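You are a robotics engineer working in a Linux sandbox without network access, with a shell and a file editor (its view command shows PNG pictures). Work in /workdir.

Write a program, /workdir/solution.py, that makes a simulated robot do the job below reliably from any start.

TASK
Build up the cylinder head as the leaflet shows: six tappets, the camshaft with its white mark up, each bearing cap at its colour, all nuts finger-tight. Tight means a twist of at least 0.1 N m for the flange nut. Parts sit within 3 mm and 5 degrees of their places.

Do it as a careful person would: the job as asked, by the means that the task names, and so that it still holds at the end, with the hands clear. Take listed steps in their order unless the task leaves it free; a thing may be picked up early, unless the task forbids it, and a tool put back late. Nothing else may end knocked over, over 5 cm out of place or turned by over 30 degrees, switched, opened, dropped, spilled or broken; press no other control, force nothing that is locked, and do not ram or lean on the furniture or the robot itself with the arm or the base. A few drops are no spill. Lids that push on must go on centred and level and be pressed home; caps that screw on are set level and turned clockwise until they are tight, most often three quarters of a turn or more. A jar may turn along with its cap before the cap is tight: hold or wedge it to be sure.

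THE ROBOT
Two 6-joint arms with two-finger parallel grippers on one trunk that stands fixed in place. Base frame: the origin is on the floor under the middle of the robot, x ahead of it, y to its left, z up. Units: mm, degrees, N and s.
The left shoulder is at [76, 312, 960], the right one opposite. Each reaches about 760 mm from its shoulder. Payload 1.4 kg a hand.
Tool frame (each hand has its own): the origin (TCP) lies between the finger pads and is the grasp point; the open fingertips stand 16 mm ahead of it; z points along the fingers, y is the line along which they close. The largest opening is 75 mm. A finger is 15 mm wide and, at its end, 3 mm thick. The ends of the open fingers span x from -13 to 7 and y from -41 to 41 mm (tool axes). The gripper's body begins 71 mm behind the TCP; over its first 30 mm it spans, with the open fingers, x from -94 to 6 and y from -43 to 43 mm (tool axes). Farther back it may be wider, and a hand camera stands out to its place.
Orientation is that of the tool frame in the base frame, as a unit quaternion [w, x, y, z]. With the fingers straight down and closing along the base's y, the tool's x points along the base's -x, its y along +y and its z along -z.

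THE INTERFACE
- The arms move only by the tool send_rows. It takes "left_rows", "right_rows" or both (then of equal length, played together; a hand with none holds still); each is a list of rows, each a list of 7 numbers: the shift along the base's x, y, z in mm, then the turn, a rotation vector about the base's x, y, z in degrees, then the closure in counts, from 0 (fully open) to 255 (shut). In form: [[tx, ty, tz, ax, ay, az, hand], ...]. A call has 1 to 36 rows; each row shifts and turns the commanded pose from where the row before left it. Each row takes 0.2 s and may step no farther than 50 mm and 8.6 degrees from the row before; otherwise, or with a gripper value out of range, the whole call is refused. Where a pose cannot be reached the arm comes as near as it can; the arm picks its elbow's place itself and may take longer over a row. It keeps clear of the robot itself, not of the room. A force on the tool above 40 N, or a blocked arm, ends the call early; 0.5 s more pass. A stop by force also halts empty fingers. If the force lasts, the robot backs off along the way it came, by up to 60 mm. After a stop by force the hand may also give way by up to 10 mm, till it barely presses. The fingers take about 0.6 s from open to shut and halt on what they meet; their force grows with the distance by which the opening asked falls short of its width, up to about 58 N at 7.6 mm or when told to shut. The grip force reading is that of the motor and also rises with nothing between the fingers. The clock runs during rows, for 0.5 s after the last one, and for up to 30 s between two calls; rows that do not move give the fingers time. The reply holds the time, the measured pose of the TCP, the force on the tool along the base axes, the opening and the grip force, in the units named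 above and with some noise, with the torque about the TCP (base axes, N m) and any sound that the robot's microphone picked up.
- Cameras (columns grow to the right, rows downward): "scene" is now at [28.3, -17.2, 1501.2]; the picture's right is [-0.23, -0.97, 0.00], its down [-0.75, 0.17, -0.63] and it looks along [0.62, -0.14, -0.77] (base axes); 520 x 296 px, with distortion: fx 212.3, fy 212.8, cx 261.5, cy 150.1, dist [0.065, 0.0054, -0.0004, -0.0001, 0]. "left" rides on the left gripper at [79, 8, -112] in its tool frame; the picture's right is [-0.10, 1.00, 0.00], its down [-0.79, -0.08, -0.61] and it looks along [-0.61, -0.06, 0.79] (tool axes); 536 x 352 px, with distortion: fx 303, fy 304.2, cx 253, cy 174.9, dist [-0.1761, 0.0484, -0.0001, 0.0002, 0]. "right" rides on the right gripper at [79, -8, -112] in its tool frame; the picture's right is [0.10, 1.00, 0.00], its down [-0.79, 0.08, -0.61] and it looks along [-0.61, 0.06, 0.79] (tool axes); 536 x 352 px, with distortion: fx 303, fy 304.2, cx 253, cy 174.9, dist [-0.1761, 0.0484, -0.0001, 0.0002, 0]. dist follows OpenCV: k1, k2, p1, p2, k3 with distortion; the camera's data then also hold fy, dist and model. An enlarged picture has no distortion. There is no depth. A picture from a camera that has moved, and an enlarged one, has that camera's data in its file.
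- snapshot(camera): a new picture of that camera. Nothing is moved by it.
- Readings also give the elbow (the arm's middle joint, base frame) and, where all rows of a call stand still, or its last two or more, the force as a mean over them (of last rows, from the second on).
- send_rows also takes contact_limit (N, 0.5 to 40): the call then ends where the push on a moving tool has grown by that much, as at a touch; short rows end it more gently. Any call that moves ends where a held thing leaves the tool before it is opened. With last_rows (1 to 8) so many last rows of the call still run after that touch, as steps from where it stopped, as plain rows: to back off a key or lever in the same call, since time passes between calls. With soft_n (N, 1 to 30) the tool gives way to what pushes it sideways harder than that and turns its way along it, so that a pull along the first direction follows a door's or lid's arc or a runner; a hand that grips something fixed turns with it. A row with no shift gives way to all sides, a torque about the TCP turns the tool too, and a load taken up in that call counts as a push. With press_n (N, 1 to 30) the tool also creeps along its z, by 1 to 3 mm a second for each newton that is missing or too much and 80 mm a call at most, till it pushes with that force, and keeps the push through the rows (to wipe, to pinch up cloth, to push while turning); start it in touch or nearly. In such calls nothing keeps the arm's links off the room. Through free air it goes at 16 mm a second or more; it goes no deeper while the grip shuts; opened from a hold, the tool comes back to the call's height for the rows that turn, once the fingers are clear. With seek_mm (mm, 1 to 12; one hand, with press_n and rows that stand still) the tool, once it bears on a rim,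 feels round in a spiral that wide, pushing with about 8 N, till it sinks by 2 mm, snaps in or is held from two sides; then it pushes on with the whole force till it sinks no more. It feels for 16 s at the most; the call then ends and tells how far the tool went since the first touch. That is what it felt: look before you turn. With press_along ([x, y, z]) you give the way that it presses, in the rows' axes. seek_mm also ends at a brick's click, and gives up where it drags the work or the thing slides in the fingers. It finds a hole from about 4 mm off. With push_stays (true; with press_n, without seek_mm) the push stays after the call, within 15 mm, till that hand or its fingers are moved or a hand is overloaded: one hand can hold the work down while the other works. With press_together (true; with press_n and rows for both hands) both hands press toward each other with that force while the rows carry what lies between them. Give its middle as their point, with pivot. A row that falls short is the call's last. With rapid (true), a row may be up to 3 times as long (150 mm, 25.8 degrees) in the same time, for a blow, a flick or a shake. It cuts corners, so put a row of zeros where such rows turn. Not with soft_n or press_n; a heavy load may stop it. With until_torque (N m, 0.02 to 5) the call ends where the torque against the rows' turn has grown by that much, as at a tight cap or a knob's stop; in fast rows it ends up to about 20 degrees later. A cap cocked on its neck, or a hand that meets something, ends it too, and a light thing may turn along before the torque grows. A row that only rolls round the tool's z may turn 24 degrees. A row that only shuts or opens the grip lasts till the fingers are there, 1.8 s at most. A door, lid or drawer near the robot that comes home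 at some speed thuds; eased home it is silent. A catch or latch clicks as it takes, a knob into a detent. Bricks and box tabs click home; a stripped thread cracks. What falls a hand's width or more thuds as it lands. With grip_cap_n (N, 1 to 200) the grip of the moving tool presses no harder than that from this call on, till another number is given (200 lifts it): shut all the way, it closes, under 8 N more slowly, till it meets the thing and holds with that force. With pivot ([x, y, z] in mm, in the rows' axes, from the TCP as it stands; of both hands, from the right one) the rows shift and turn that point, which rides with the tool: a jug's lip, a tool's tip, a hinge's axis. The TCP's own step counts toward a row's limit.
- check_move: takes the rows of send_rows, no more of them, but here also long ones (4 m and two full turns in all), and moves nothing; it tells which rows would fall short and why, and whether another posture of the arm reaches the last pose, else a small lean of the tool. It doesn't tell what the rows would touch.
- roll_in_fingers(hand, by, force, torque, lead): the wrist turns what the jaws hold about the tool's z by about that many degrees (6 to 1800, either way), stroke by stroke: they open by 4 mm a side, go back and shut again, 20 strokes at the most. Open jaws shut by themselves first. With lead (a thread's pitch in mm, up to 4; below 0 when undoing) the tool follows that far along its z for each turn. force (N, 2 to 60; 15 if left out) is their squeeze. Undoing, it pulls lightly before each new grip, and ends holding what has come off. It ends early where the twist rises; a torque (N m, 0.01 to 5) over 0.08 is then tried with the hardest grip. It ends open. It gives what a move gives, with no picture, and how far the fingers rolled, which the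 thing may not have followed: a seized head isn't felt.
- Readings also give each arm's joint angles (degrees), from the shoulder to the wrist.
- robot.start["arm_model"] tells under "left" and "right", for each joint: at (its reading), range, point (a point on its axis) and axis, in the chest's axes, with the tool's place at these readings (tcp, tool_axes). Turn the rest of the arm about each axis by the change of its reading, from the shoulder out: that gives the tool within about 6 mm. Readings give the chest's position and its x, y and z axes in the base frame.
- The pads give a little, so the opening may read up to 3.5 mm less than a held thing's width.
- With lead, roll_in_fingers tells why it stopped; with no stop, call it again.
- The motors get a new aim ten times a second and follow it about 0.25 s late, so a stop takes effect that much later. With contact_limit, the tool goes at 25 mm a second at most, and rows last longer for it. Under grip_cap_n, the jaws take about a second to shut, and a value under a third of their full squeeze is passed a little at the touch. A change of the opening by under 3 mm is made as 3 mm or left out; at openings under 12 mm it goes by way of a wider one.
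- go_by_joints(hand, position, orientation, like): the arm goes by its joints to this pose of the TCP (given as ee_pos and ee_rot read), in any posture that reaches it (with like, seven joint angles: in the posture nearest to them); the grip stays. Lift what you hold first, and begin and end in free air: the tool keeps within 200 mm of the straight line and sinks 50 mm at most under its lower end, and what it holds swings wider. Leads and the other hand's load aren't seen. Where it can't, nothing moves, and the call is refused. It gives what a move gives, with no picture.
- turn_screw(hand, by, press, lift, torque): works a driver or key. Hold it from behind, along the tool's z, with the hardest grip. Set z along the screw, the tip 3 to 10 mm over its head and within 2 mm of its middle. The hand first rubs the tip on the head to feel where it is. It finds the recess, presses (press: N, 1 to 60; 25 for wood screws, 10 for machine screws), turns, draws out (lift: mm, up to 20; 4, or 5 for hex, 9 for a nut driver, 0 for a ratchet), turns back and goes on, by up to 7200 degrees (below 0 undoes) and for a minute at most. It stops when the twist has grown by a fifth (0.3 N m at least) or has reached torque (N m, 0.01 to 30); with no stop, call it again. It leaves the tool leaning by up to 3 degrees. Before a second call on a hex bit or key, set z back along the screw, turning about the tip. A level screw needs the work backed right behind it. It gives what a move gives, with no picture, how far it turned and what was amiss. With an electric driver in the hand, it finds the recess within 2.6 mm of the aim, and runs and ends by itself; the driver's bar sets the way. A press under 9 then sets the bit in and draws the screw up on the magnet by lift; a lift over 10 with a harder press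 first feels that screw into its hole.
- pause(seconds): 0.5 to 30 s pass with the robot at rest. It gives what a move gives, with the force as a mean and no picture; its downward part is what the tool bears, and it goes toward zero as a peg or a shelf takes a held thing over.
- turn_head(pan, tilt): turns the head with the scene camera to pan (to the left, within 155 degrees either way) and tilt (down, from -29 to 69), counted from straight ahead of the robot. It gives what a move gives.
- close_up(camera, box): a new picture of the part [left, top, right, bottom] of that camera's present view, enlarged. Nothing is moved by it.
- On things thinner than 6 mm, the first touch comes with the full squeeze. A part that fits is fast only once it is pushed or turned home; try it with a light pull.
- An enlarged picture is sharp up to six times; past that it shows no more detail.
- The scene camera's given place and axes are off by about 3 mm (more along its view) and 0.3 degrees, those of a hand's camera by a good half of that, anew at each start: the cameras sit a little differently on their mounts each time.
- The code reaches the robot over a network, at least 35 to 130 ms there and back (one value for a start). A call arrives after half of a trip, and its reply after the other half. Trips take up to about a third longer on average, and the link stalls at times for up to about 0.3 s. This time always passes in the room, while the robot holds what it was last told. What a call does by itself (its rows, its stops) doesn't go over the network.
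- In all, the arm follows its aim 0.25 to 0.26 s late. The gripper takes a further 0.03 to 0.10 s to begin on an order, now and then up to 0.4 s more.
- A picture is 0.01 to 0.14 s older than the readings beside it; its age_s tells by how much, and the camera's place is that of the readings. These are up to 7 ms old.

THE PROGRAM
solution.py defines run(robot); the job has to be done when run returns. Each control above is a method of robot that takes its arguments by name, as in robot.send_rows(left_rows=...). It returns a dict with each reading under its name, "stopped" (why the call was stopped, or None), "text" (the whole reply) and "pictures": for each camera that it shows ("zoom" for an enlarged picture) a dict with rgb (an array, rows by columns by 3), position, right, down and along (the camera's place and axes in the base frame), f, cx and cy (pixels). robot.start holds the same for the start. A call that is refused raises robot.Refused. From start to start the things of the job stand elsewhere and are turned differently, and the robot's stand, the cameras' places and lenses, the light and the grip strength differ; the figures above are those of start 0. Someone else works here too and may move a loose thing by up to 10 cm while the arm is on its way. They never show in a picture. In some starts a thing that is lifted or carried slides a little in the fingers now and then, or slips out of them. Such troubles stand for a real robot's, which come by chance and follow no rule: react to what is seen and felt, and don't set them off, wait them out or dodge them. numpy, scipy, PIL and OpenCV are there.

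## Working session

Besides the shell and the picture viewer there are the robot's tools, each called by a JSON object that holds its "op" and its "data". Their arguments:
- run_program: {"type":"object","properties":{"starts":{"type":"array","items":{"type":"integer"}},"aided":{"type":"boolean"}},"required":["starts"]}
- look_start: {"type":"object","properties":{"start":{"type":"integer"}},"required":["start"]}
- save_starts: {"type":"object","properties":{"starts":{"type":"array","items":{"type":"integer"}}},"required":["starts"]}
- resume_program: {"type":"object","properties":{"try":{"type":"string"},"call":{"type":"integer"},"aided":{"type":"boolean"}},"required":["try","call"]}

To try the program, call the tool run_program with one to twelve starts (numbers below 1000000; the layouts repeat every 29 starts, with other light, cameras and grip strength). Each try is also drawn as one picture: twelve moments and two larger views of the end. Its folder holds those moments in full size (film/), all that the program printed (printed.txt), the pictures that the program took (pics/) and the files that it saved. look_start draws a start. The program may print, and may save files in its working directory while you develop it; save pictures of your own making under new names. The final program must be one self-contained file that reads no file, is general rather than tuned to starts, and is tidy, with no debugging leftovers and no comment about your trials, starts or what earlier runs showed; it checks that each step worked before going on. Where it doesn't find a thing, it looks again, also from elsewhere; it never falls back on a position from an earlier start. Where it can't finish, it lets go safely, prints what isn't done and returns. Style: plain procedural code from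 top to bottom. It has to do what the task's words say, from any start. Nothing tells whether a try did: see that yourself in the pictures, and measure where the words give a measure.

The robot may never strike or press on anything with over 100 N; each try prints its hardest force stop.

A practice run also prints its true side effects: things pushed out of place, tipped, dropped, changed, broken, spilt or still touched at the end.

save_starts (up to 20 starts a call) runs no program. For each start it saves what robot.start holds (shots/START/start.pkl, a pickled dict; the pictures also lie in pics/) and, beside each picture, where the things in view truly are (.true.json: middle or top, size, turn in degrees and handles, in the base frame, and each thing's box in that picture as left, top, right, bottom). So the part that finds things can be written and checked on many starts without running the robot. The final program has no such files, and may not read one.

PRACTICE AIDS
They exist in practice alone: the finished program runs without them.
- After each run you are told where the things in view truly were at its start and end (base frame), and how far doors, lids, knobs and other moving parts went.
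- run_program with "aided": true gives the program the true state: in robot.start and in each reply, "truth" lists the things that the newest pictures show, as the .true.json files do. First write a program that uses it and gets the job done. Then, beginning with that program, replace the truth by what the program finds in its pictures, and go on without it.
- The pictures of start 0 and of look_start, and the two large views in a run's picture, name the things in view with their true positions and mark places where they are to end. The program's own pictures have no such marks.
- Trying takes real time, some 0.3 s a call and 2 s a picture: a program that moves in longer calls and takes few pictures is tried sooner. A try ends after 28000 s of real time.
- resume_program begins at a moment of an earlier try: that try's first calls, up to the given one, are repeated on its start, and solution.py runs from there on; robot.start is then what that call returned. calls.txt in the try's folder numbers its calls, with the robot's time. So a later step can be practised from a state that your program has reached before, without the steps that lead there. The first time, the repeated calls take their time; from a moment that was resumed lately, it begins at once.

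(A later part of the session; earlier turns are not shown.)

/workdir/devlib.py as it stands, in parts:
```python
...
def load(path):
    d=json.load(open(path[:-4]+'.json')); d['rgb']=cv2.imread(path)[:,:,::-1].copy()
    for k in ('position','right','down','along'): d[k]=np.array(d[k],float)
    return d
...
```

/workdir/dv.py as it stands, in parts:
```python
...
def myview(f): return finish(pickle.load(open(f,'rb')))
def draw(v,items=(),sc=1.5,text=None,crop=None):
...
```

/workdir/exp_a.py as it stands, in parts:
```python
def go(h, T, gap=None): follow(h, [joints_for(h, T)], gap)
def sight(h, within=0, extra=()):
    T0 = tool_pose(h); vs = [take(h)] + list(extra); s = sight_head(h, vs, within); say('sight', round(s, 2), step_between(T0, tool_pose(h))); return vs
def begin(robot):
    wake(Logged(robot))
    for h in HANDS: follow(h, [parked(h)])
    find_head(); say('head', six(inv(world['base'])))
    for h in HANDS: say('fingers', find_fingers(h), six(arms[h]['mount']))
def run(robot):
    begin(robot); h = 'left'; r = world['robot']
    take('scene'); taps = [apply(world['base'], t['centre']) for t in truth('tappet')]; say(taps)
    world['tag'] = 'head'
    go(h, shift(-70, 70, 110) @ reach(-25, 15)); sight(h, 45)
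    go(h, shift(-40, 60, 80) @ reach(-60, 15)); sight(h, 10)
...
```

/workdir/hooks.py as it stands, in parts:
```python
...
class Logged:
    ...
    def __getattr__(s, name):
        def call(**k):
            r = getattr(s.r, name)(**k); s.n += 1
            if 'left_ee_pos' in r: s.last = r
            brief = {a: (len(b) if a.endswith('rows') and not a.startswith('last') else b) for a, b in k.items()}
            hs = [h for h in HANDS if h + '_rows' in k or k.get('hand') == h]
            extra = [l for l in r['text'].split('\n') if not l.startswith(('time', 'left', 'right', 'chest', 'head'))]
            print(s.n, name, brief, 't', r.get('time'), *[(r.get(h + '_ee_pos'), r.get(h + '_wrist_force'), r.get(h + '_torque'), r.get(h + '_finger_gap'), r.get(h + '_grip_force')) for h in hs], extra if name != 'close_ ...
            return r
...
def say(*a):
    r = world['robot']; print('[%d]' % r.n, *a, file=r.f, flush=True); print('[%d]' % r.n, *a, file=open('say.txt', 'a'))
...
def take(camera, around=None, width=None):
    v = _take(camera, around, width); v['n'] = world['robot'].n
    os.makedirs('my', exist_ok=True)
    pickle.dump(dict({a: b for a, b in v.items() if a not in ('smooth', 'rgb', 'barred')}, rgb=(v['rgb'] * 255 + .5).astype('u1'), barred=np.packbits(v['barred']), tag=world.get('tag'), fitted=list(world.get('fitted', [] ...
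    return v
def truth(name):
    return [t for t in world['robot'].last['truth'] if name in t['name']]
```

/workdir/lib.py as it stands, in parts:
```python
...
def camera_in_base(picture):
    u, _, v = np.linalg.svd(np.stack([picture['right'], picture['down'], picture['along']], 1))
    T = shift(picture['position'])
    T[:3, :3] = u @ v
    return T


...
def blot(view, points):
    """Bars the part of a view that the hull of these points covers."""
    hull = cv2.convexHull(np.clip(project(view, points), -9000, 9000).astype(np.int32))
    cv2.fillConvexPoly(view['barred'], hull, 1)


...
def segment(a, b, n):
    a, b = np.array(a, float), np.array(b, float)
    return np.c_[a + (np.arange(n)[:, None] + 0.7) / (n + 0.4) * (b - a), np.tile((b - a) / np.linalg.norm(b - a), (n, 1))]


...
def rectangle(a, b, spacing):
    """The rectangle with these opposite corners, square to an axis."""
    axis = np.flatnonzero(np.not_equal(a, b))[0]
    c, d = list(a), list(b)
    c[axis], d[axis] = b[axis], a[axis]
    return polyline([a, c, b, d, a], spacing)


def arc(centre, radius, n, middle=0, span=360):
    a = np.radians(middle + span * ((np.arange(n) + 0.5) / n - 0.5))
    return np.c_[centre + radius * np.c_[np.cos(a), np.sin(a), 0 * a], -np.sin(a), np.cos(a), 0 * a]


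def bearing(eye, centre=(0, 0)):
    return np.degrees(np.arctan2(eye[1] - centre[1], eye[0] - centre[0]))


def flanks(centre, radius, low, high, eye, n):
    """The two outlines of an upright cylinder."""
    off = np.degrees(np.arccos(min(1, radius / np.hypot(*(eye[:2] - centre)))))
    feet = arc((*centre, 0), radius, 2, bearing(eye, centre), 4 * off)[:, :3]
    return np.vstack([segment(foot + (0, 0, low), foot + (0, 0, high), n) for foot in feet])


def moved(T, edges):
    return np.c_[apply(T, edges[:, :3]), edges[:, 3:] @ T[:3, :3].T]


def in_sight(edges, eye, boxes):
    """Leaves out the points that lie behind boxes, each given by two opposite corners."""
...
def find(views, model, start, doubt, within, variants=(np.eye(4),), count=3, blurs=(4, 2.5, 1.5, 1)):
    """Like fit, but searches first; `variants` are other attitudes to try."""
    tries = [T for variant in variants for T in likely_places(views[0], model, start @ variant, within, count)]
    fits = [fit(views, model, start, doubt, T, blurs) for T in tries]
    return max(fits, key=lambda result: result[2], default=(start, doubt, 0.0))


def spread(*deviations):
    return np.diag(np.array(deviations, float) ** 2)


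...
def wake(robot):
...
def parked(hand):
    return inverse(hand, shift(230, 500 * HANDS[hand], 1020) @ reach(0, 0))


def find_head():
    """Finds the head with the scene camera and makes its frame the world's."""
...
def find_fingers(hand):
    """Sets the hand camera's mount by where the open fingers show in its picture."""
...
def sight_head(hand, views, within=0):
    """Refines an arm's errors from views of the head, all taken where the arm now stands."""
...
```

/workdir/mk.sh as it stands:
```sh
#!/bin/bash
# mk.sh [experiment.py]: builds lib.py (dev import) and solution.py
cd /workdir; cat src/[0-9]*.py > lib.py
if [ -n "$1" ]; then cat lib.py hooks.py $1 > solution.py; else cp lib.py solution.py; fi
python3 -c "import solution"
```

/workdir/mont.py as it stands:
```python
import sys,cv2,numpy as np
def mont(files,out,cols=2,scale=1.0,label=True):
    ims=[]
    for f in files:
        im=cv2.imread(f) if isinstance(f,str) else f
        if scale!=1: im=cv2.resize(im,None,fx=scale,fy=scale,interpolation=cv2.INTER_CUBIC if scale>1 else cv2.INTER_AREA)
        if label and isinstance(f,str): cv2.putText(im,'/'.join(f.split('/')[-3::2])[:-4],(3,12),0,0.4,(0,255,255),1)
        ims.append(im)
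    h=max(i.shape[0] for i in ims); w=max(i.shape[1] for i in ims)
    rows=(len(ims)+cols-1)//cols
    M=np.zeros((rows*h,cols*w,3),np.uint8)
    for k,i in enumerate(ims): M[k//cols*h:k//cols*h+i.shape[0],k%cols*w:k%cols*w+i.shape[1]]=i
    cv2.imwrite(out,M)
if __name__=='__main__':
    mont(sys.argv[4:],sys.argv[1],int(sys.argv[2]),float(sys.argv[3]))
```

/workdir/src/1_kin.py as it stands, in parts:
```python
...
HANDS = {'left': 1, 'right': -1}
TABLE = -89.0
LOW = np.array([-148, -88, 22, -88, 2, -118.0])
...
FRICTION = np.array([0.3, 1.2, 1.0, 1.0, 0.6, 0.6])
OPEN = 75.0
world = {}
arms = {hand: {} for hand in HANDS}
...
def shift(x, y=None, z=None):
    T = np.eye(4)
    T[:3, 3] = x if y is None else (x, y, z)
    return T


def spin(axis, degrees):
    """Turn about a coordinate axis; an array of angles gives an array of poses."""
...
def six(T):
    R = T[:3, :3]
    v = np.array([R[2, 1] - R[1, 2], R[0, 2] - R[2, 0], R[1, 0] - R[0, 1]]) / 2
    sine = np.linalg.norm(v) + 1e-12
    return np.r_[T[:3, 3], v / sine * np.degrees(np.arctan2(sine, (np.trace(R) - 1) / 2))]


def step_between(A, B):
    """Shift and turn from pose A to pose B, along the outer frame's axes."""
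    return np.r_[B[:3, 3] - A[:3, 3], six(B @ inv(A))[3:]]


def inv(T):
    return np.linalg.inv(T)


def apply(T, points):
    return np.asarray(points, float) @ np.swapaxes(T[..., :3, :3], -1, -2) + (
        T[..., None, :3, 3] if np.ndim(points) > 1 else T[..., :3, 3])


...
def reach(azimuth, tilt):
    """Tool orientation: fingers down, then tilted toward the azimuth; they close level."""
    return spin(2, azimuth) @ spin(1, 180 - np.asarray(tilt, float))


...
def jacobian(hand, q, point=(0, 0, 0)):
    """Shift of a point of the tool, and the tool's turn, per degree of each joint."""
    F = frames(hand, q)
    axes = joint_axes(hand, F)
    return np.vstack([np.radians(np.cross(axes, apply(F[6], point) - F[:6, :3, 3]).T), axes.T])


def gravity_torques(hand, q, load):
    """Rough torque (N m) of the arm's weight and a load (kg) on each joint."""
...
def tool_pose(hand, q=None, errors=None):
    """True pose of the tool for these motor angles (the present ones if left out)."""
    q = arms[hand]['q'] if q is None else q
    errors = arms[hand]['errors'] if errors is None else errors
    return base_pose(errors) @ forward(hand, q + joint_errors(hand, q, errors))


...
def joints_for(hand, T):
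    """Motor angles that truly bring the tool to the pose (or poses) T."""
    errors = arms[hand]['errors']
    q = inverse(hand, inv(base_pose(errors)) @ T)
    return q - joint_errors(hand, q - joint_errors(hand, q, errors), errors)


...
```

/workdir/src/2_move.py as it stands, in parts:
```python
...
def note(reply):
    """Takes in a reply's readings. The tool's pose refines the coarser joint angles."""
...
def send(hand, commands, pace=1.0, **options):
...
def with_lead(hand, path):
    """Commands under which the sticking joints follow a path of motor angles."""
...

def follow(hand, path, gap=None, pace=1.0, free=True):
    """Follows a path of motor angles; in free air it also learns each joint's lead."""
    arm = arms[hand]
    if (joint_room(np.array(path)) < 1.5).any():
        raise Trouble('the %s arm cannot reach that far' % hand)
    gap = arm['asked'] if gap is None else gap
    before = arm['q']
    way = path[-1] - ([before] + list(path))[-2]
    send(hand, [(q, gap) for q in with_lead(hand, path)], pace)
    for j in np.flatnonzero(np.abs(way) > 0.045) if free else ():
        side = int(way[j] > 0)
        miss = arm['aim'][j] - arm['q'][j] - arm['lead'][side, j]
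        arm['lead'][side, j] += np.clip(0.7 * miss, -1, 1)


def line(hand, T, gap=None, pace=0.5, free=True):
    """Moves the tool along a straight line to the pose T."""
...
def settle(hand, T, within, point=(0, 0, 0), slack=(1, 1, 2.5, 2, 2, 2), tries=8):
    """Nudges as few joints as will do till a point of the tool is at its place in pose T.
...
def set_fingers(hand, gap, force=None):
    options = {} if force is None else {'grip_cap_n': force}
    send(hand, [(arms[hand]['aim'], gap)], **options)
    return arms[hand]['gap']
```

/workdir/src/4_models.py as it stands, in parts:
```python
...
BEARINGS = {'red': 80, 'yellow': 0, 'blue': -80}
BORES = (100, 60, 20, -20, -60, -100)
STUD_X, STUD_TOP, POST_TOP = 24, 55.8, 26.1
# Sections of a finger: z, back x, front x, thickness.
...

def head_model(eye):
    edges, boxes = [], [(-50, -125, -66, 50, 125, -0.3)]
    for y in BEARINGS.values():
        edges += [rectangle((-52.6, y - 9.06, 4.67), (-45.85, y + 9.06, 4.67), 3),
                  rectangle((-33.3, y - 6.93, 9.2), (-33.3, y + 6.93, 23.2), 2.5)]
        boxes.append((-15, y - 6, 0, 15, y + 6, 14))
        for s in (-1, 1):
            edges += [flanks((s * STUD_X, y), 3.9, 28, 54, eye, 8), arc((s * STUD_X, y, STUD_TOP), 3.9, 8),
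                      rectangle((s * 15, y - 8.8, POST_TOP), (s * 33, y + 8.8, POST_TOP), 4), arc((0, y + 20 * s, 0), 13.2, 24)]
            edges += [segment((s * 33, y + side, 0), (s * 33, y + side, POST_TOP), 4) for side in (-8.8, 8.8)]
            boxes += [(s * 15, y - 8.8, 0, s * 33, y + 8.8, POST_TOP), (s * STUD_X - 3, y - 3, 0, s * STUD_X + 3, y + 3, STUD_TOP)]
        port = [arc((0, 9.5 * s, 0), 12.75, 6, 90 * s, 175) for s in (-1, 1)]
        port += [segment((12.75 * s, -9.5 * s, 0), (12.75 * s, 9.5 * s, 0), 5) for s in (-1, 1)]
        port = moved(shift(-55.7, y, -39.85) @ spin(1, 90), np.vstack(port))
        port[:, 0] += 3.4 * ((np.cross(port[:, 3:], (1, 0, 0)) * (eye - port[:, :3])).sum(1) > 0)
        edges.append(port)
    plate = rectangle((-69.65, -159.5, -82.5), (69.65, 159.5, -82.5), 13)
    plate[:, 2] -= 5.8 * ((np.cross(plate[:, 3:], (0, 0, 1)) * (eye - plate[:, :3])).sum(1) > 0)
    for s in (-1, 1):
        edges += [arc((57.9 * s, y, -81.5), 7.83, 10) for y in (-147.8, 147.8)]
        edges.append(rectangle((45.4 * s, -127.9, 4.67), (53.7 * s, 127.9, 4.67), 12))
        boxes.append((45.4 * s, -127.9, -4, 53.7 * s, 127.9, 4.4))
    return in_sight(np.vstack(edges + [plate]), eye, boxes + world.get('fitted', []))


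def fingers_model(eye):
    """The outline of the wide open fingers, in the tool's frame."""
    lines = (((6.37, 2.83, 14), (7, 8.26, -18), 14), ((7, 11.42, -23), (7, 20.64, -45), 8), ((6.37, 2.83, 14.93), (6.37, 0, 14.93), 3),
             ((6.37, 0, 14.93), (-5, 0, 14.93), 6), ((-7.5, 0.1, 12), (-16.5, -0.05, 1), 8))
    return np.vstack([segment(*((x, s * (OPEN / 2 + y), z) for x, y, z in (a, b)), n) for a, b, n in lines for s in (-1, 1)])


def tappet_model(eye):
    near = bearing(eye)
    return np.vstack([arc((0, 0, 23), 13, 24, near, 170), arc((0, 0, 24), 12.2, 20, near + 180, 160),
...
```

View /workdir/tmp/m.png

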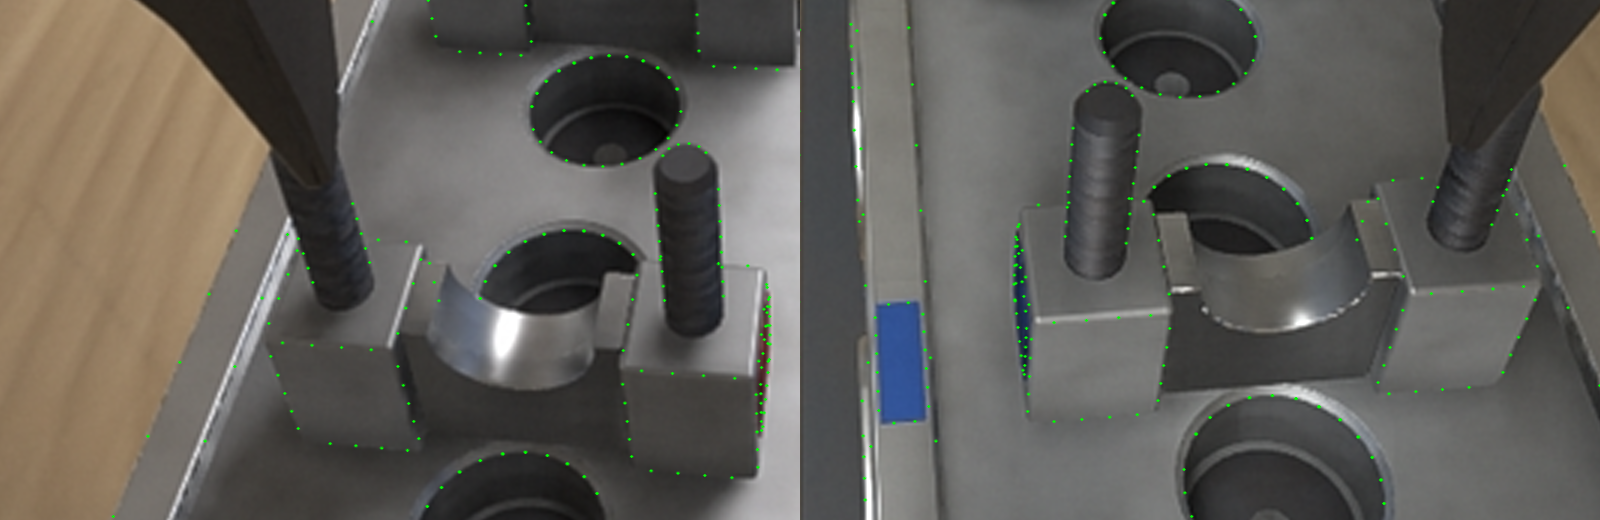

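```bash
cd /workdir; python3 - <<'E'
import re
s=open('src/4_models.py').read()
a=s.index('def head_model'); b=s.index('def fingers_model')
s=s[:a]+'''def head_model(eye):
    edges, boxes = [], [(-50, -127, -62, 50, 127, -1.5)]
    for y in BEARINGS.values():
        edges += [rectangle((-52.64, y - 9.05, 4.87), (-46, y + 9.05, 4.87), 3),
                  rectangle((-33.33, y - 6.92, 9.27), (-33.33, y + 6.92, 23.43), 2.5)]
        boxes.append((-15, y - 6, 0, 15, y + 6, 16))
        for s in (-1, 1):
            stud = (s * STUD_X, y)
            edges += [flanks(stud, 3.89, world.get('stack', {}).get(stud, 28), 55, eye, 8),
                      arc((*stud, STUD_TOP), 2.85, 6, bearing(eye, stud) + 180, 160),
                      rectangle((s * 15.2, y - 8.93, POST_TOP), (s * 33, y + 8.93, POST_TOP), 4.3)]
            edges += [segment((s * x, y + side, 2), (s * x, y + side, 25), 4) for x in (15.2, 32.9) for side in (-8.55, 8.55)]
            boxes += [(s * 15, y - 8.8, 0, s * 33, y + 8.8, POST_TOP), (s * STUD_X - 3, y - 3, 0, s * STUD_X + 3, y + 3, 56)]
        port = [arc((0, 9.22 * s, 0), 13, 6, 90 * s, 175) for s in (-1, 1)]
        port += [segment((13 * s, -9.22 * s, 0), (13 * s, 9.22 * s, 0), 5) for s in (-1, 1)]
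        port = moved(shift(-55.74, y, -40.1) @ spin(1, 90), np.vstack(port))
        port[:, 0] += 3.45 * ((np.cross(port[:, 3:], (1, 0, 0)) * (eye - port[:, :3])).sum(1) < 0)
        edges.append(port)
    for y in BORES:
        near, steep = bearing(eye, (0, y)), eye[2] > np.hypot(eye[0], eye[1] - y)
        edges += [arc((0, y, 0), 13.18, 16, near + 180, 180),
                  arc((0, y, 0), 13.18, 12, near, 160) if steep else arc((0, y, 1), 14.2, 10, near, 90)]
    plate = rectangle((-69.74, -159.56, -82.3), (69.74, 159.56, -82.3), 13)
    plate[:, 2] -= 5.7 * ((np.cross(plate[:, 3:], (0, 0, 1)) * (eye - plate[:, :3])).sum(1) > 0)
    for s in (-1, 1):
        edges += [arc((57.9 * s, y, -81.3), 7.81, 10) for y in (-147.8, 147.8)]
        edges += [segment((50.64 * s, y, -60), (50.64 * s, y, -12), 6) for y in (-127.74, 127.74)]
        edges += [segment((-44, 127.9 * s, z), (44, 127.9 * s, z), 10) for z in (0, -62.7)]
        edges.append(rectangle((45.34 * s, -127.9, 4.53), (53.83 * s, 127.9, 4.53), 11))
        boxes.append((45.4 * s, -127.9, -4, 53.7 * s, 127.9, 4.3))
    return in_sight(np.vstack(edges + [plate]), eye, boxes + world.get('fitted', []))


'''+s[b:]
s=s.replace("24, 55.8, 26.1","24, 57.25, 25.9")
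open('src/4_models.py','w').write(s)
s=open('src/2_move.py').read()
s=s.replace("""    send(hand, [(q, gap) for q in with_lead(hand, path)], pace)
""","""    commands = with_lead(hand, path)
    send(hand, [(q, gap) for q in commands + commands[-1:] * rest], pace)
""").replace("def follow(hand, path, gap=None, pace=1.0, free=True):","def follow(hand, path, gap=None, pace=1.0, free=True, rest=1):")
s=s.replace("""        arm['lead'][side, j] += np.clip(0.7 * miss, -1, 1)
""","""        arm['lead'][side, j] += np.clip(0.7 * miss, -0.4, 0.4)
    usual = np.array([-FRICTION, FRICTION])
    arm['lead'] = np.clip(arm['lead'], usual - 0.9 * FRICTION, usual + 0.9 * FRICTION)
""")
open('src/2_move.py','w').write(s)
s=open('hooks.py').read()
s=s.replace("            if 'left_ee_pos' in r: s.last = r\n","            if 'left_ee_pos' in r: s.last = r\n            s.reply = r\n")
s=s.replace("tag=world.get('tag'),","tag=world.get('tag'), read=camera_in_base(world['robot'].reply['pictures']['zoom']), q=arms.get(camera, {}).get('q'),")
s+='''def go(h, T, gap=None): follow(h, [joints_for(h, T)], gap)
def sight(h, within=0, extra=(), held=None):
    T0 = tool_pose(h); vs = [take(h)] + list(extra)
    for v in vs if held is not None else (): blot(v, apply(v['tool'] @ held[0], held[1]))
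    s = sight_head(h, vs, within); say('sight', round(s, 2), step_between(T0, tool_pose(h))); return vs
def begin(robot):
    wake(Logged(robot))
    for h in HANDS: follow(h, [parked(h)])
    find_head(); say('head', six(inv(world['base'])))
    for h in HANDS: say('fingers', find_fingers(h), six(arms[h]['mount']))
def torques(h):
    r = world['robot'].last; return jacobian(h, arms[h]['q']).T @ np.r_[np.array(r[h + '_wrist_force']) / 1000 * 180 / np.pi, r[h + '_torque']]
'''
open('hooks.py','w').write(s)
E
sed -i 's/^TABLE = -89.0/TABLE = -88.0/' src/1_kin.py
cat > exp_b.py <<'E'
def run(robot):
    begin(robot); h = 'left'; r = world['robot']; arm = arms[h]; rng = np.random.default_rng(1)
    take('scene'); taps = [apply(world['base'], t['centre']) for t in truth('tappet')]
    world['tag'] = 'head'; data = []
    for k, (p, az, tilt, w) in enumerate((((-70, 70, 110), -25, 15, 45), ((-40, 60, 90), -60, 15, 10), ((-20, -20, 90), -20, 35, 6), ((-150, 200, 50), -20, 10, 0))):
        go(h, shift(p) @ reach(az, tilt))
        if w: sight(h, w)
        q0 = arm['q']
        for i in range(14):
            qa = arm['q']; qt = q0 + rng.normal(size=6) * .35; follow(h, [qt], rest=0, free=False); q1 = arm['q']; t1 = torques(h)
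            send(h, [(arm['aim'], OPEN)]); data.append((k, qa, qt, arm['aim'], q1, arm['q'], t1, torques(h), gravity_torques(h, q1, 0)))
    pickle.dump(data, open('fric.pkl', 'wb'))
    taps.sort(key=lambda p: abs(p[0] + 90)); hull = np.vstack([arc((0, 0, z), 14, 12)[:, :3] for z in (0, 24)])
    for p, y, az, tilt, off in zip(taps, (100, 20, -60), (-60, -65, -70), (15, 20, 25), (0, 1.5, 3)):
        world['tag'] = 'tappet'; P = shift(p[0], p[1], TABLE); grasp = shift(0, 0, 27) @ reach(0, tilt); G = P @ spin(2, -20) @ grasp
        go(h, shift(0, 0, 150) @ G, 55); line(h, shift(0, 0, 35) @ G)
        v = take(h, P[:3, 3] + (0, 0, 12), 90); T, cov, s = find([v], tappet_model, P, spread(5, 5, 1.5, .1, .1, .1), 10); say('part', six(inv(P) @ T), s)
        G = shift(T[:3, 3]) @ spin(2, -20) @ grasp; line(h, G); say('settle', settle(h, G, 1.5, slack=(1, 1, 1, 2, 2, 2)))
        v = take(h, T[:3, 3] + (0, 0, 12), 70); T2, cov, s = find([v], tappet_model, T, spread(2, 2, 2, .1, .1, .1), 3); say('part', six(inv(T) @ T2), s)
        say('gap', set_fingers(h, 0, 40)); held = inv(tool_pose(h)) @ T2; line(h, shift(0, 0, 50) @ G); world['tag'] = 'held'
        v = take(h, apply(tool_pose(h) @ held, (0, 0, 12)), 70); T3, cov, s = find([v], tappet_model, tool_pose(h) @ held, spread(2, 2, 2, 1, 1, .1), 3); say('held', six(inv(tool_pose(h) @ held) @ T3), s, (inv(tool_pose(h)) @ T3)[:3, 3])
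        held = inv(tool_pose(h)) @ T3; line(h, shift(0, 0, 170) @ G)
        B = shift(off, y, 0) @ spin(2, az + 20) @ inv(held); tip = held[:3, 3]
        go(h, shift(0, 0, 80) @ B); line(h, shift(0, 0, 25) @ B); world['tag'] = 'hover'
        sight(h, 0, [take(h, (0, y, 12), 110)], (held, hull))
        line(h, shift(0, 0, 5) @ B); say('settle', settle(h, shift(0, 0, 5) @ B, .7, tip))
        sight(h, 0, [take(h, (0, y, 12), 70)], (held, hull)); say('before', six(tool_pose(h) @ held))
        rep = note(r.send_rows(left_rows=[[0] * 6 + [255]] * 3, press_n=6, seek_mm=5, press_along=[0, 0, -1])); say('after', six(tool_pose(h) @ held), rep['stopped'], torques(h)); arm['aim'] = arm['q']
        take(h, (0, y, 8), 70); set_fingers(h, 32); say('opened', six(tool_pose(h) @ held), torques(h)); take(h, (0, y, 8), 70); line(h, shift(0, 0, 70) @ tool_pose(h), free=False); say('lead', arm['aim'] - arm['q'], torques(h)); take(h, (0, y, 0), 90)
    take('scene', (0, 0, 0), 300)
E
./mk.sh exp_b.py
```

```text
(no output)
```

{"op": "run_program", "data": {"starts": [2], "aided": true}}

```text
start 2: the program crashed; ended at 158 s after 164 calls; force stops 1, the hardest at 55 N; side effects: none; picture: runs/010_start2/film.png
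truly, at the start (base frame, mm): bucket tappet middle [380.0, 216.0, 752.0], turned -10.0 degrees; bucket tappet middle [391.0, 313.0, 752.0], turned -40.0 degrees; bucket tappet middle [323.0, 373.0, 752.0], turned 35.0 degrees; bucket tappet middle [429.0, 257.0, 752.0], turned -99.0 degrees; bucket tappet middle [588.0, 260.0, 752.0], turned 17.0 degrees; bucket tappet middle [505.0, 313.0, 752.0], turned 106.0 degrees; camshaft middle [266.0, -230.0, 775.0], turned -97.0 degrees; red-marked bearing cap middle [459.0, -261.0, 749.0], turned -144.0 degrees; yellow-marked bearing cap middle [611.0, -363.0, 749.0], turned 130.0 degrees; blue-marked bearing cap middle [535.0, -219.0, 749.0], turned 164.0 degrees; flange nut middle [278.0, 191.0, 745.0], turned -119.0 degrees; flange nut middle [270.0, 261.0, 745.0], turned -46.0 degrees; flange nut middle [250.0, 357.0, 745.0], turned 82.0 degrees; flange nut middle [237.0, 129.0, 745.0], turned -69.0 degrees; flange nut middle [328.0, 210.0, 745.0], turned 6.0 degrees; flange nut middle [302.0, 312.0, 745.0], turned -121.0 degrees
truly, at the end (base frame, mm): bucket tappet middle [380.0, 216.0, 752.0], turned -10.0 degrees; bucket tappet middle [472.0, 101.0, 837.0], turned -80.0 degrees; bucket tappet middle [323.0, 373.0, 752.0], turned 35.0 degrees; bucket tappet middle [429.0, 257.0, 752.0], turned -99.0 degrees; bucket tappet middle [588.0, 260.0, 752.0], turned 17.0 degrees; camshaft middle [266.0, -230.0, 775.0], turned -97.0 degrees; red-marked bearing cap middle [459.0, -261.0, 749.0], turned -144.0 degrees; yellow-marked bearing cap middle [611.0, -363.0, 749.0], turned 130.0 degrees; blue-marked bearing cap middle [535.0, -219.0, 749.0], turned 164.0 degrees; flange nut middle [278.0, 191.0, 745.0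], turned -119.0 degrees; flange nut middle [270.0, 261.0, 745.0], turned -46.0 degrees; flange nut middle [250.0, 357.0, 745.0], turned 82.0 degrees; flange nut middle [237.0, 129.0, 745.0], turned -69.0 degrees; flange nut middle [328.0, 210.0, 745.0], turned 6.0 degrees; flange nut middle [302.0, 312.0, 745.0], turned -121.0 degrees; leaflet middle [692.0, 9.0, 873.0], turned -94.0 degrees
Traceback (most recent call last):
  File "solution.py", line 727, in run
    G = shift(T[:3, 3]) @ spin(2, -20) @ grasp; line(h, G); say('settle', settle(h, G, 1.5, slack=(1, 1, 1, 2, 2, 2)))
                                                ~~~~^^^^^^
  File "solution.py", line 282, in line
    follow(hand, list(joints_for(hand, np.array(poses))), gap, 1.0, free)
    ~~~~~~^^^^^^^^^^^^^^^^^^^^^^^^^^^^^^^^^^^^^^^^^^^^^^^^^^^^^^^^^^^^^^^
  File "solution.py", line 267, in follow
    send(hand, [(q, gap) for q in commands + commands[-1:] * rest], pace)
    ~~~~^^^^^^^^^^^^^^^^^^^^^^^^^^^^^^^^^^^^^^^^^^^^^^^^^^^^^^^^^^^^^^^^^
  File "solution.py", line 242, in send
    raise Trouble('the %s arm was stopped: %s' % (hand, reply['stopped'] or 'out of reach'))
<run_path>.Trouble: the left arm was stopped: stopped in row 2 (left hand): the force on the tool passed its limit at 55 N (the readings are from after the stop); the commanded pose is now the measured one
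```

```bash
cd /workdir; sed -n '/\] part/,$p' runs/010_start2/log.txt | grep -v close_up | cut -c1-330; cat > tmp/a.py <<'E'
from dv import *
D=pickle.load(open('runs/010_start2/fric.pkl','rb')); k,qa,qt,aim,q1,q2,t1,t2,gr=[np.array(x) for x in zip(*D)]
print('late motion rms',np.sqrt(((q2-q1)**2).mean(0)),'max',abs(q2-q1).max(0))
for j in range(6):
    print('J',j+1,'K',np.polyfit((aim-q2)[:,j],t2[:,j],1),'res',np.std(np.polyval(np.polyfit(t2[:,j],(aim-q2)[:,j],1),t2[:,j])-(aim-q2)[:,j]).round(2),end=' ')
    for kk in range(4):
        m=(k==kk); up=m&((q2-qa)[:,j]>.1); dn=m&((q2-qa)[:,j]<-.1); L=(aim-q2)[:,j]
        print('| g%.1f U %.2f(%.2f) L %.2f(%.2f)'%(gr[m,j].mean(),L[up].mean(),L[up].std(),L[dn].mean(),L[dn].std()),end='')
    print()
fs=sorted(glob.glob('runs/010_start2/my/*.pkl'))[-12:]
mont([draw(myview(f),[],.75,f[-8:-4]) for f in fs],'tmp/m.png',4)
E
./py -W ignore tmp/a.py
```

```text
[131] part [ 4.08 -0.39 -0.16  0.05 -0.04 -0.  ] 0.47062314847110787
132 send_rows {'left_rows': 3} t 110.9 ([387.8, 313.8, 766.5], [-0.2, 0.3, 1.4], [0.01, 0.09, -0.02], 55.0, 0.0) []
133 send_rows {'left_rows': 2} t 111.8 ([393.7, 313.9, 767.1], [0.2, 0.9, -0.6], [-0.01, 0.04, 0.01], 55.0, 0.1) []
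134 send_rows {'left_rows': 2} t 112.8 ([389.8, 312.3, 766.7], [0.2, 0.3, -0.8], [0.04, -0.02, 0.01], 55.0, 0.1) []
[134] settle [ 1.08  0.32 -0.06  0.05  0.06  0.18]
[135] part [ 0.99 -0.12  0.43  0.07 -0.08  0.  ] 0.5221976914001984
136 send_rows {'left_rows': 1, 'grip_cap_n': 40} t 114.5 ([388.6, 311.1, 766.7], [1.1, 0.4, -0.2], [-0.01, 0.0, -0.05], 24.8, 35.8) []
[136] gap 24.8
137 send_rows {'left_rows': 4} t 115.9 ([392.7, 316.6, 817.4], [0.1, 0.2, -1.6], [0.02, -0.02, 0.05], 24.8, 36.6) []
[138] held [-0.81 -2.28 -0.14  0.56 -0.3  -0.  ] 0.5598628525274918 [ 4.36  0.12 26.56]
139 send_rows {'left_rows': 7} t 118.0 ([394.3, 311.6, 936.9], [-0.3, 0.5, -1.6], [0.05, -0.05, -0.03], 24.8, 35.8) []
140 send_rows {'left_rows': 7} t 119.9 ([473.7, 95.9, 935.8], [-5.8, 1.8, -2.4], [0.0, -0.04, 0.02], 24.8, 35.6) []
141 send_rows {'left_rows': 4} t 121.3 ([476.6, 99.1, 882.2], [-0.1, -1.0, 2.6], [-0.04, 0.07, -0.04], 24.8, 36.3) []
[143] sight 0.57 [ 0.56 -1.48  0.51 -0.16  0.02 -0.1 ]
144 send_rows {'left_rows': 3} t 122.7 ([477.3, 101.5, 862.1], [0.0, 0.4, 1.5], [0.01, 0.03, 0.02], 24.8, 35.9) []
145 send_rows {'left_rows': 2} t 123.7 ([477.5, 101.0, 864.4], [-2.3, 1.4, -0.5], [-0.02, -0.03, -0.03], 24.8, 35.9) []
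146 send_rows {'left_rows': 2} t 124.7 ([477.2, 100.9, 863.9], [-3.4, 0.9, 0.8], [0.03, 0.01, -0.05], 24.8, 36.3) []
147 send_rows {'left_rows': 2} t 125.7 ([476.9, 101.2, 863.4], [-1.5, 0.2, 0.3], [-0.01, 0.02, 0.02], 24.8, 36.4) []
148 send_rows {'left_rows': 2} t 126.6 ([476.1, 102.4, 857.9], [-4.6, 1.7, -0.4], [-0.01, -0.04, 0.04], 24.8, 36.3) []
149 send_rows {'left_rows': 2} t 127.6 ([476.5, 101.4, 859.1], [-1.1, 0.2, -1.7], [0.0, 0.01, 0.05], 24.8, 35.9) []
150 send_rows {'left_rows': 2} t 128.6 ([476.6, 102.2, 859.4], [-0.1, 0.2, -2.8], [0.01, -0.03, -0.03], 24.8, 36.1) []
151 send_rows {'left_rows': 2} t 129.6 ([476.4, 101.6, 860.6], [-2.3, 1.3, -2.1], [0.02, -0.04, -0.01], 24.8, 36.2) []
152 send_rows {'left_rows': 2} t 130.6 ([477.0, 101.3, 861.7], [-4.2, 0.9, -1.3], [0.03, -0.09, 0.02], 24.8, 36.3) []
[152] settle [-0.41 -0.15 -0.02  0.18 -0.73 -0.12]
[154] sight 0.6 [-0.39  0.66 -0.5   0.1   0.07  0.08]
[154] before [ -0.01 100.85   4.51  -0.36   0.75 -39.79]
155 send_rows {'left_rows': 3, 'press_n': 6, 'seek_mm': 5, 'press_along': [0, 0, -1]} t 149.2 ([479.0, 98.2, 856.8], [-2.6, 3.7, 6.3], [0.03, 0.07, -0.12], 24.8, 36.6) ['the left tool went since the first touch: [1.1, 0.0, -0.1]']
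[155] after [  2.51  97.55  -0.42  -0.42  -0.38 -40.17] None [-0.91 -2.32 -0.42  0.93  0.33 -0.08]
157 send_rows {'left_rows': 1} t 151.1 ([481.4, 102.0, 858.3], [0.3, -0.1, 0.5], [0.04, -0.01, -0.01], 31.6, 0.1) []
[157] opened [  5.17 101.73   0.96   0.57  -0.66 -39.87] [-0.01 -0.25 -0.22 -0.08  0.04 -0.03]
159 send_rows {'left_rows': 5} t 152.8 ([481.6, 93.9, 906.9], [-4.2, 2.7, -1.0], [0.01, -0.05, -0.01], 31.6, 0.0) []
[159] lead [-0.83 -0.05 -4.5   5.16  0.12 -0.62] [-0.26  0.67  1.45  1.19  0.12  0.08]
161 send_rows {'left_rows': 7} t 154.8 ([374.5, 206.3, 893.1], [4.1, -1.5, -0.2], [0.0, 0.02, -0.03], 54.8, 0.1) []
162 send_rows {'left_rows': 7} t 156.8 ([371.5, 209.0, 776.9], [0.9, -1.0, 1.7], [-0.03, 0.06, 0.0], 54.8, 0.1) []
[163] part [ 6.32 -0.84 -0.81  0.01 -0.04  0.  ] 0.4043663436982561
164 send_rows {'left_rows': 2} t 158.0 ([374.6, 208.2, 758.1], [-0.4, -1.6, 3.8], [0.19, 0.01, 0.03], 54.4, 0.1) ['stops so far: 1, the hardest at 55 N', 'stopped in row 2 (left hand): the force on the tool passed its limit at 55 N (the readings are from after the stop); the commanded pose is now the measured one']
late motion rms [0.04 0.1  0.11 0.21 0.12 0.16] max [0.16 0.35 0.39 0.48 0.39 0.48]
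J 1 K [-0.31 -0.01] res 0.27 | g0.0 U 0.03(0.19) L -0.32(0.09)| g0.0 U -0.03(0.17) L -0.44(0.08)| g0.0 U 0.01(0.13) L -0.41(0.13)| g0.0 U 0.28(0.21) L -0.25(0.10)
J 2 K [-0.04  0.24] res 1.19 | g9.0 U 1.35(0.19) L -1.16(0.30)| g10.1 U 1.14(0.33) L -1.38(0.26)| g10.2 U 1.16(0.10) L -1.60(0.13)| g5.7 U 0.56(0.17) L -1.10(0.24)
J 3 K [-0.97 -0.2 ] res 0.51 | g5.4 U 0.37(0.08) L -1.16(0.38)| g5.3 U 0.40(0.70) L -1.07(0.37)| g5.7 U 0.19(0.82) L -0.96(0.20)| g4.7 U 0.44(0.31) L -1.05(0.37)
J 4 K [0.22 0.17] res 0.67 | g0.4 U 0.76(0.27) L -0.56(0.20)| g0.4 U 0.86(0.12) L -0.32(0.26)| g0.9 U 0.63(0.29) L -0.74(0.36)| g0.2 U 0.79(0.17) L -0.31(0.33)
J 5 K [-0.04 -0.02] res 0.61 | g-0.0 U 0.51(0.11) L -0.71(0.18)| g0.0 U 0.47(0.15) L -0.63(0.42)| g-0.1 U 0.55(0.14) L -0.78(0.07)| g-0.0 U 0.58(0.07) L -0.62(0.13)
J 6 K [-0.08 -0.01] res 0.4 | g-0.0 U 0.16(0.20) L -0.71(0.13)| g0.0 U 0.29(0.11) L -0.66(0.17)| g0.0 U 0.27(0.09) L -0.72(0.13)| g0.0 U 0.36(0.18) L -0.41(0.19)
```

View /workdir/tmp/m.png

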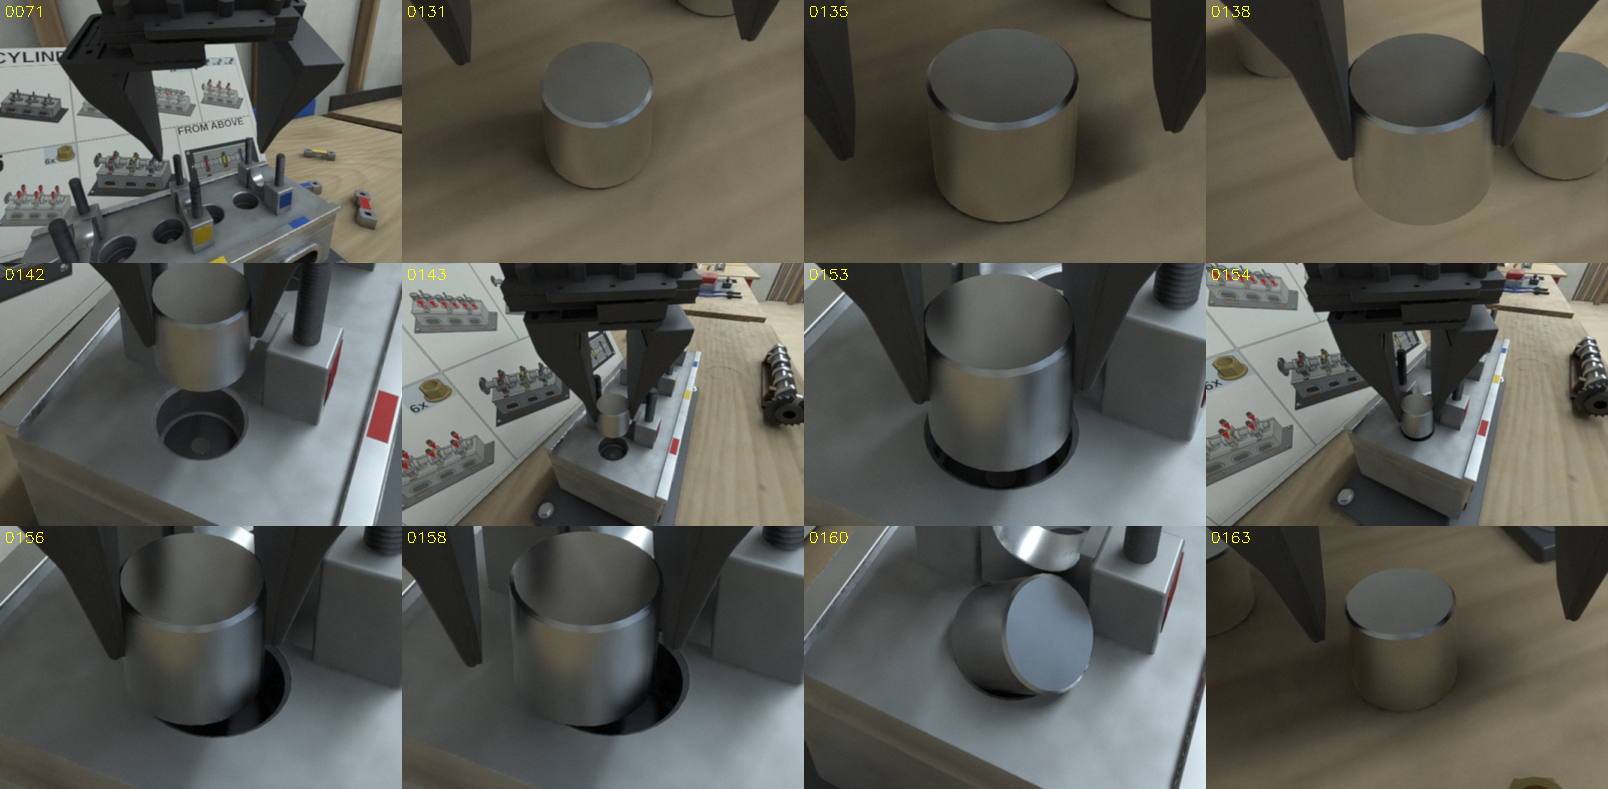

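```bash
cd /workdir
cat > tmp/a.py <<'E'
from dv import *
D=pickle.load(open('runs/010_start2/fric.pkl','rb')); k,qa,qt,aim,q1,q2,t1,t2,gr=[np.array(x) for x in zip(*D)]
A=[];B=[];W=[]
for i in range(len(k)):
    J=jacobian('left',q2[i]); w=np.linalg.solve(J.T,t2[i]); F=w[:3]*1000*np.pi/180; Jv=J[:3]*180/np.pi/1000; W.append(np.r_[F,w[3:]])
    A.append(-np.linalg.pinv(Jv.T)*(aim-q2)[i]); B.append(F)
A=np.array(A);B=np.array(B);W=np.array(W);L=aim-q2
for kk in range(4): m=k==kk; A[m]-=A[m].mean(0); B[m]-=B[m].mean(0)
x,res=np.linalg.lstsq(A.reshape(-1,6),B.ravel(),rcond=None)[:2]; print('K Nm/deg',x,'res',np.sqrt(res/B.size),B.std())
for kk in range(4):
    m=k==kk; X=np.c_[L[m],np.ones(m.sum())]; c=np.linalg.lstsq(X,W[m],rcond=None)[0]; print(q2[m][0]);print(c[:6].T[:3],(W[m]-X@c).std(0)); print(-np.linalg.pinv(jacobian('left',q2[m][0])[:3].T*180/np.pi/1000)[:,:3].round(1).tolist())
E
./py -W ignore tmp/a.py
```

```text
K Nm/deg [ 0.41  0.49  1.55  0.2  -0.01  1.64] res [1.24] 2.0169393192872898
[34.74 27.2  76.43 59.42 92.17  8.92]
[[ 5.26 -1.59  1.32  0.1   0.1  -0.92]
 [-1.43  0.98 -1.31 -0.33  0.04  0.45]
 [ 0.6   0.28  1.63  0.17  0.47 -0.77]] [1.05 0.62 0.91 0.01 0.02 0.01]
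Traceback (most recent call last):
  File "/workdir/tmp/a.py", line 11, in <module>
    m=k==kk; X=np.c_[L[m],np.ones(m.sum())]; c=np.linalg.lstsq(X,W[m],rcond=None)[0]; print(q2[m][0]);print(c[:6].T[:3],(W[m]-X@c).std(0)); print(-np.linalg.pinv(jacobian('left',q2[m][0])[:3].T*180/np.pi/1000)[:,:3].round(1).tolist())
                                                                                                                                                  ^^^^^^^^^^^^^^^^^^^^^^^^^^^^^^^^^^^^^^^^^^^^^^^^^^^^^^^^^^^^^^^^^^^^^^^^^^^^^^^^^^^^^^^
TypeError: bad operand type for unary -: 'list'
```

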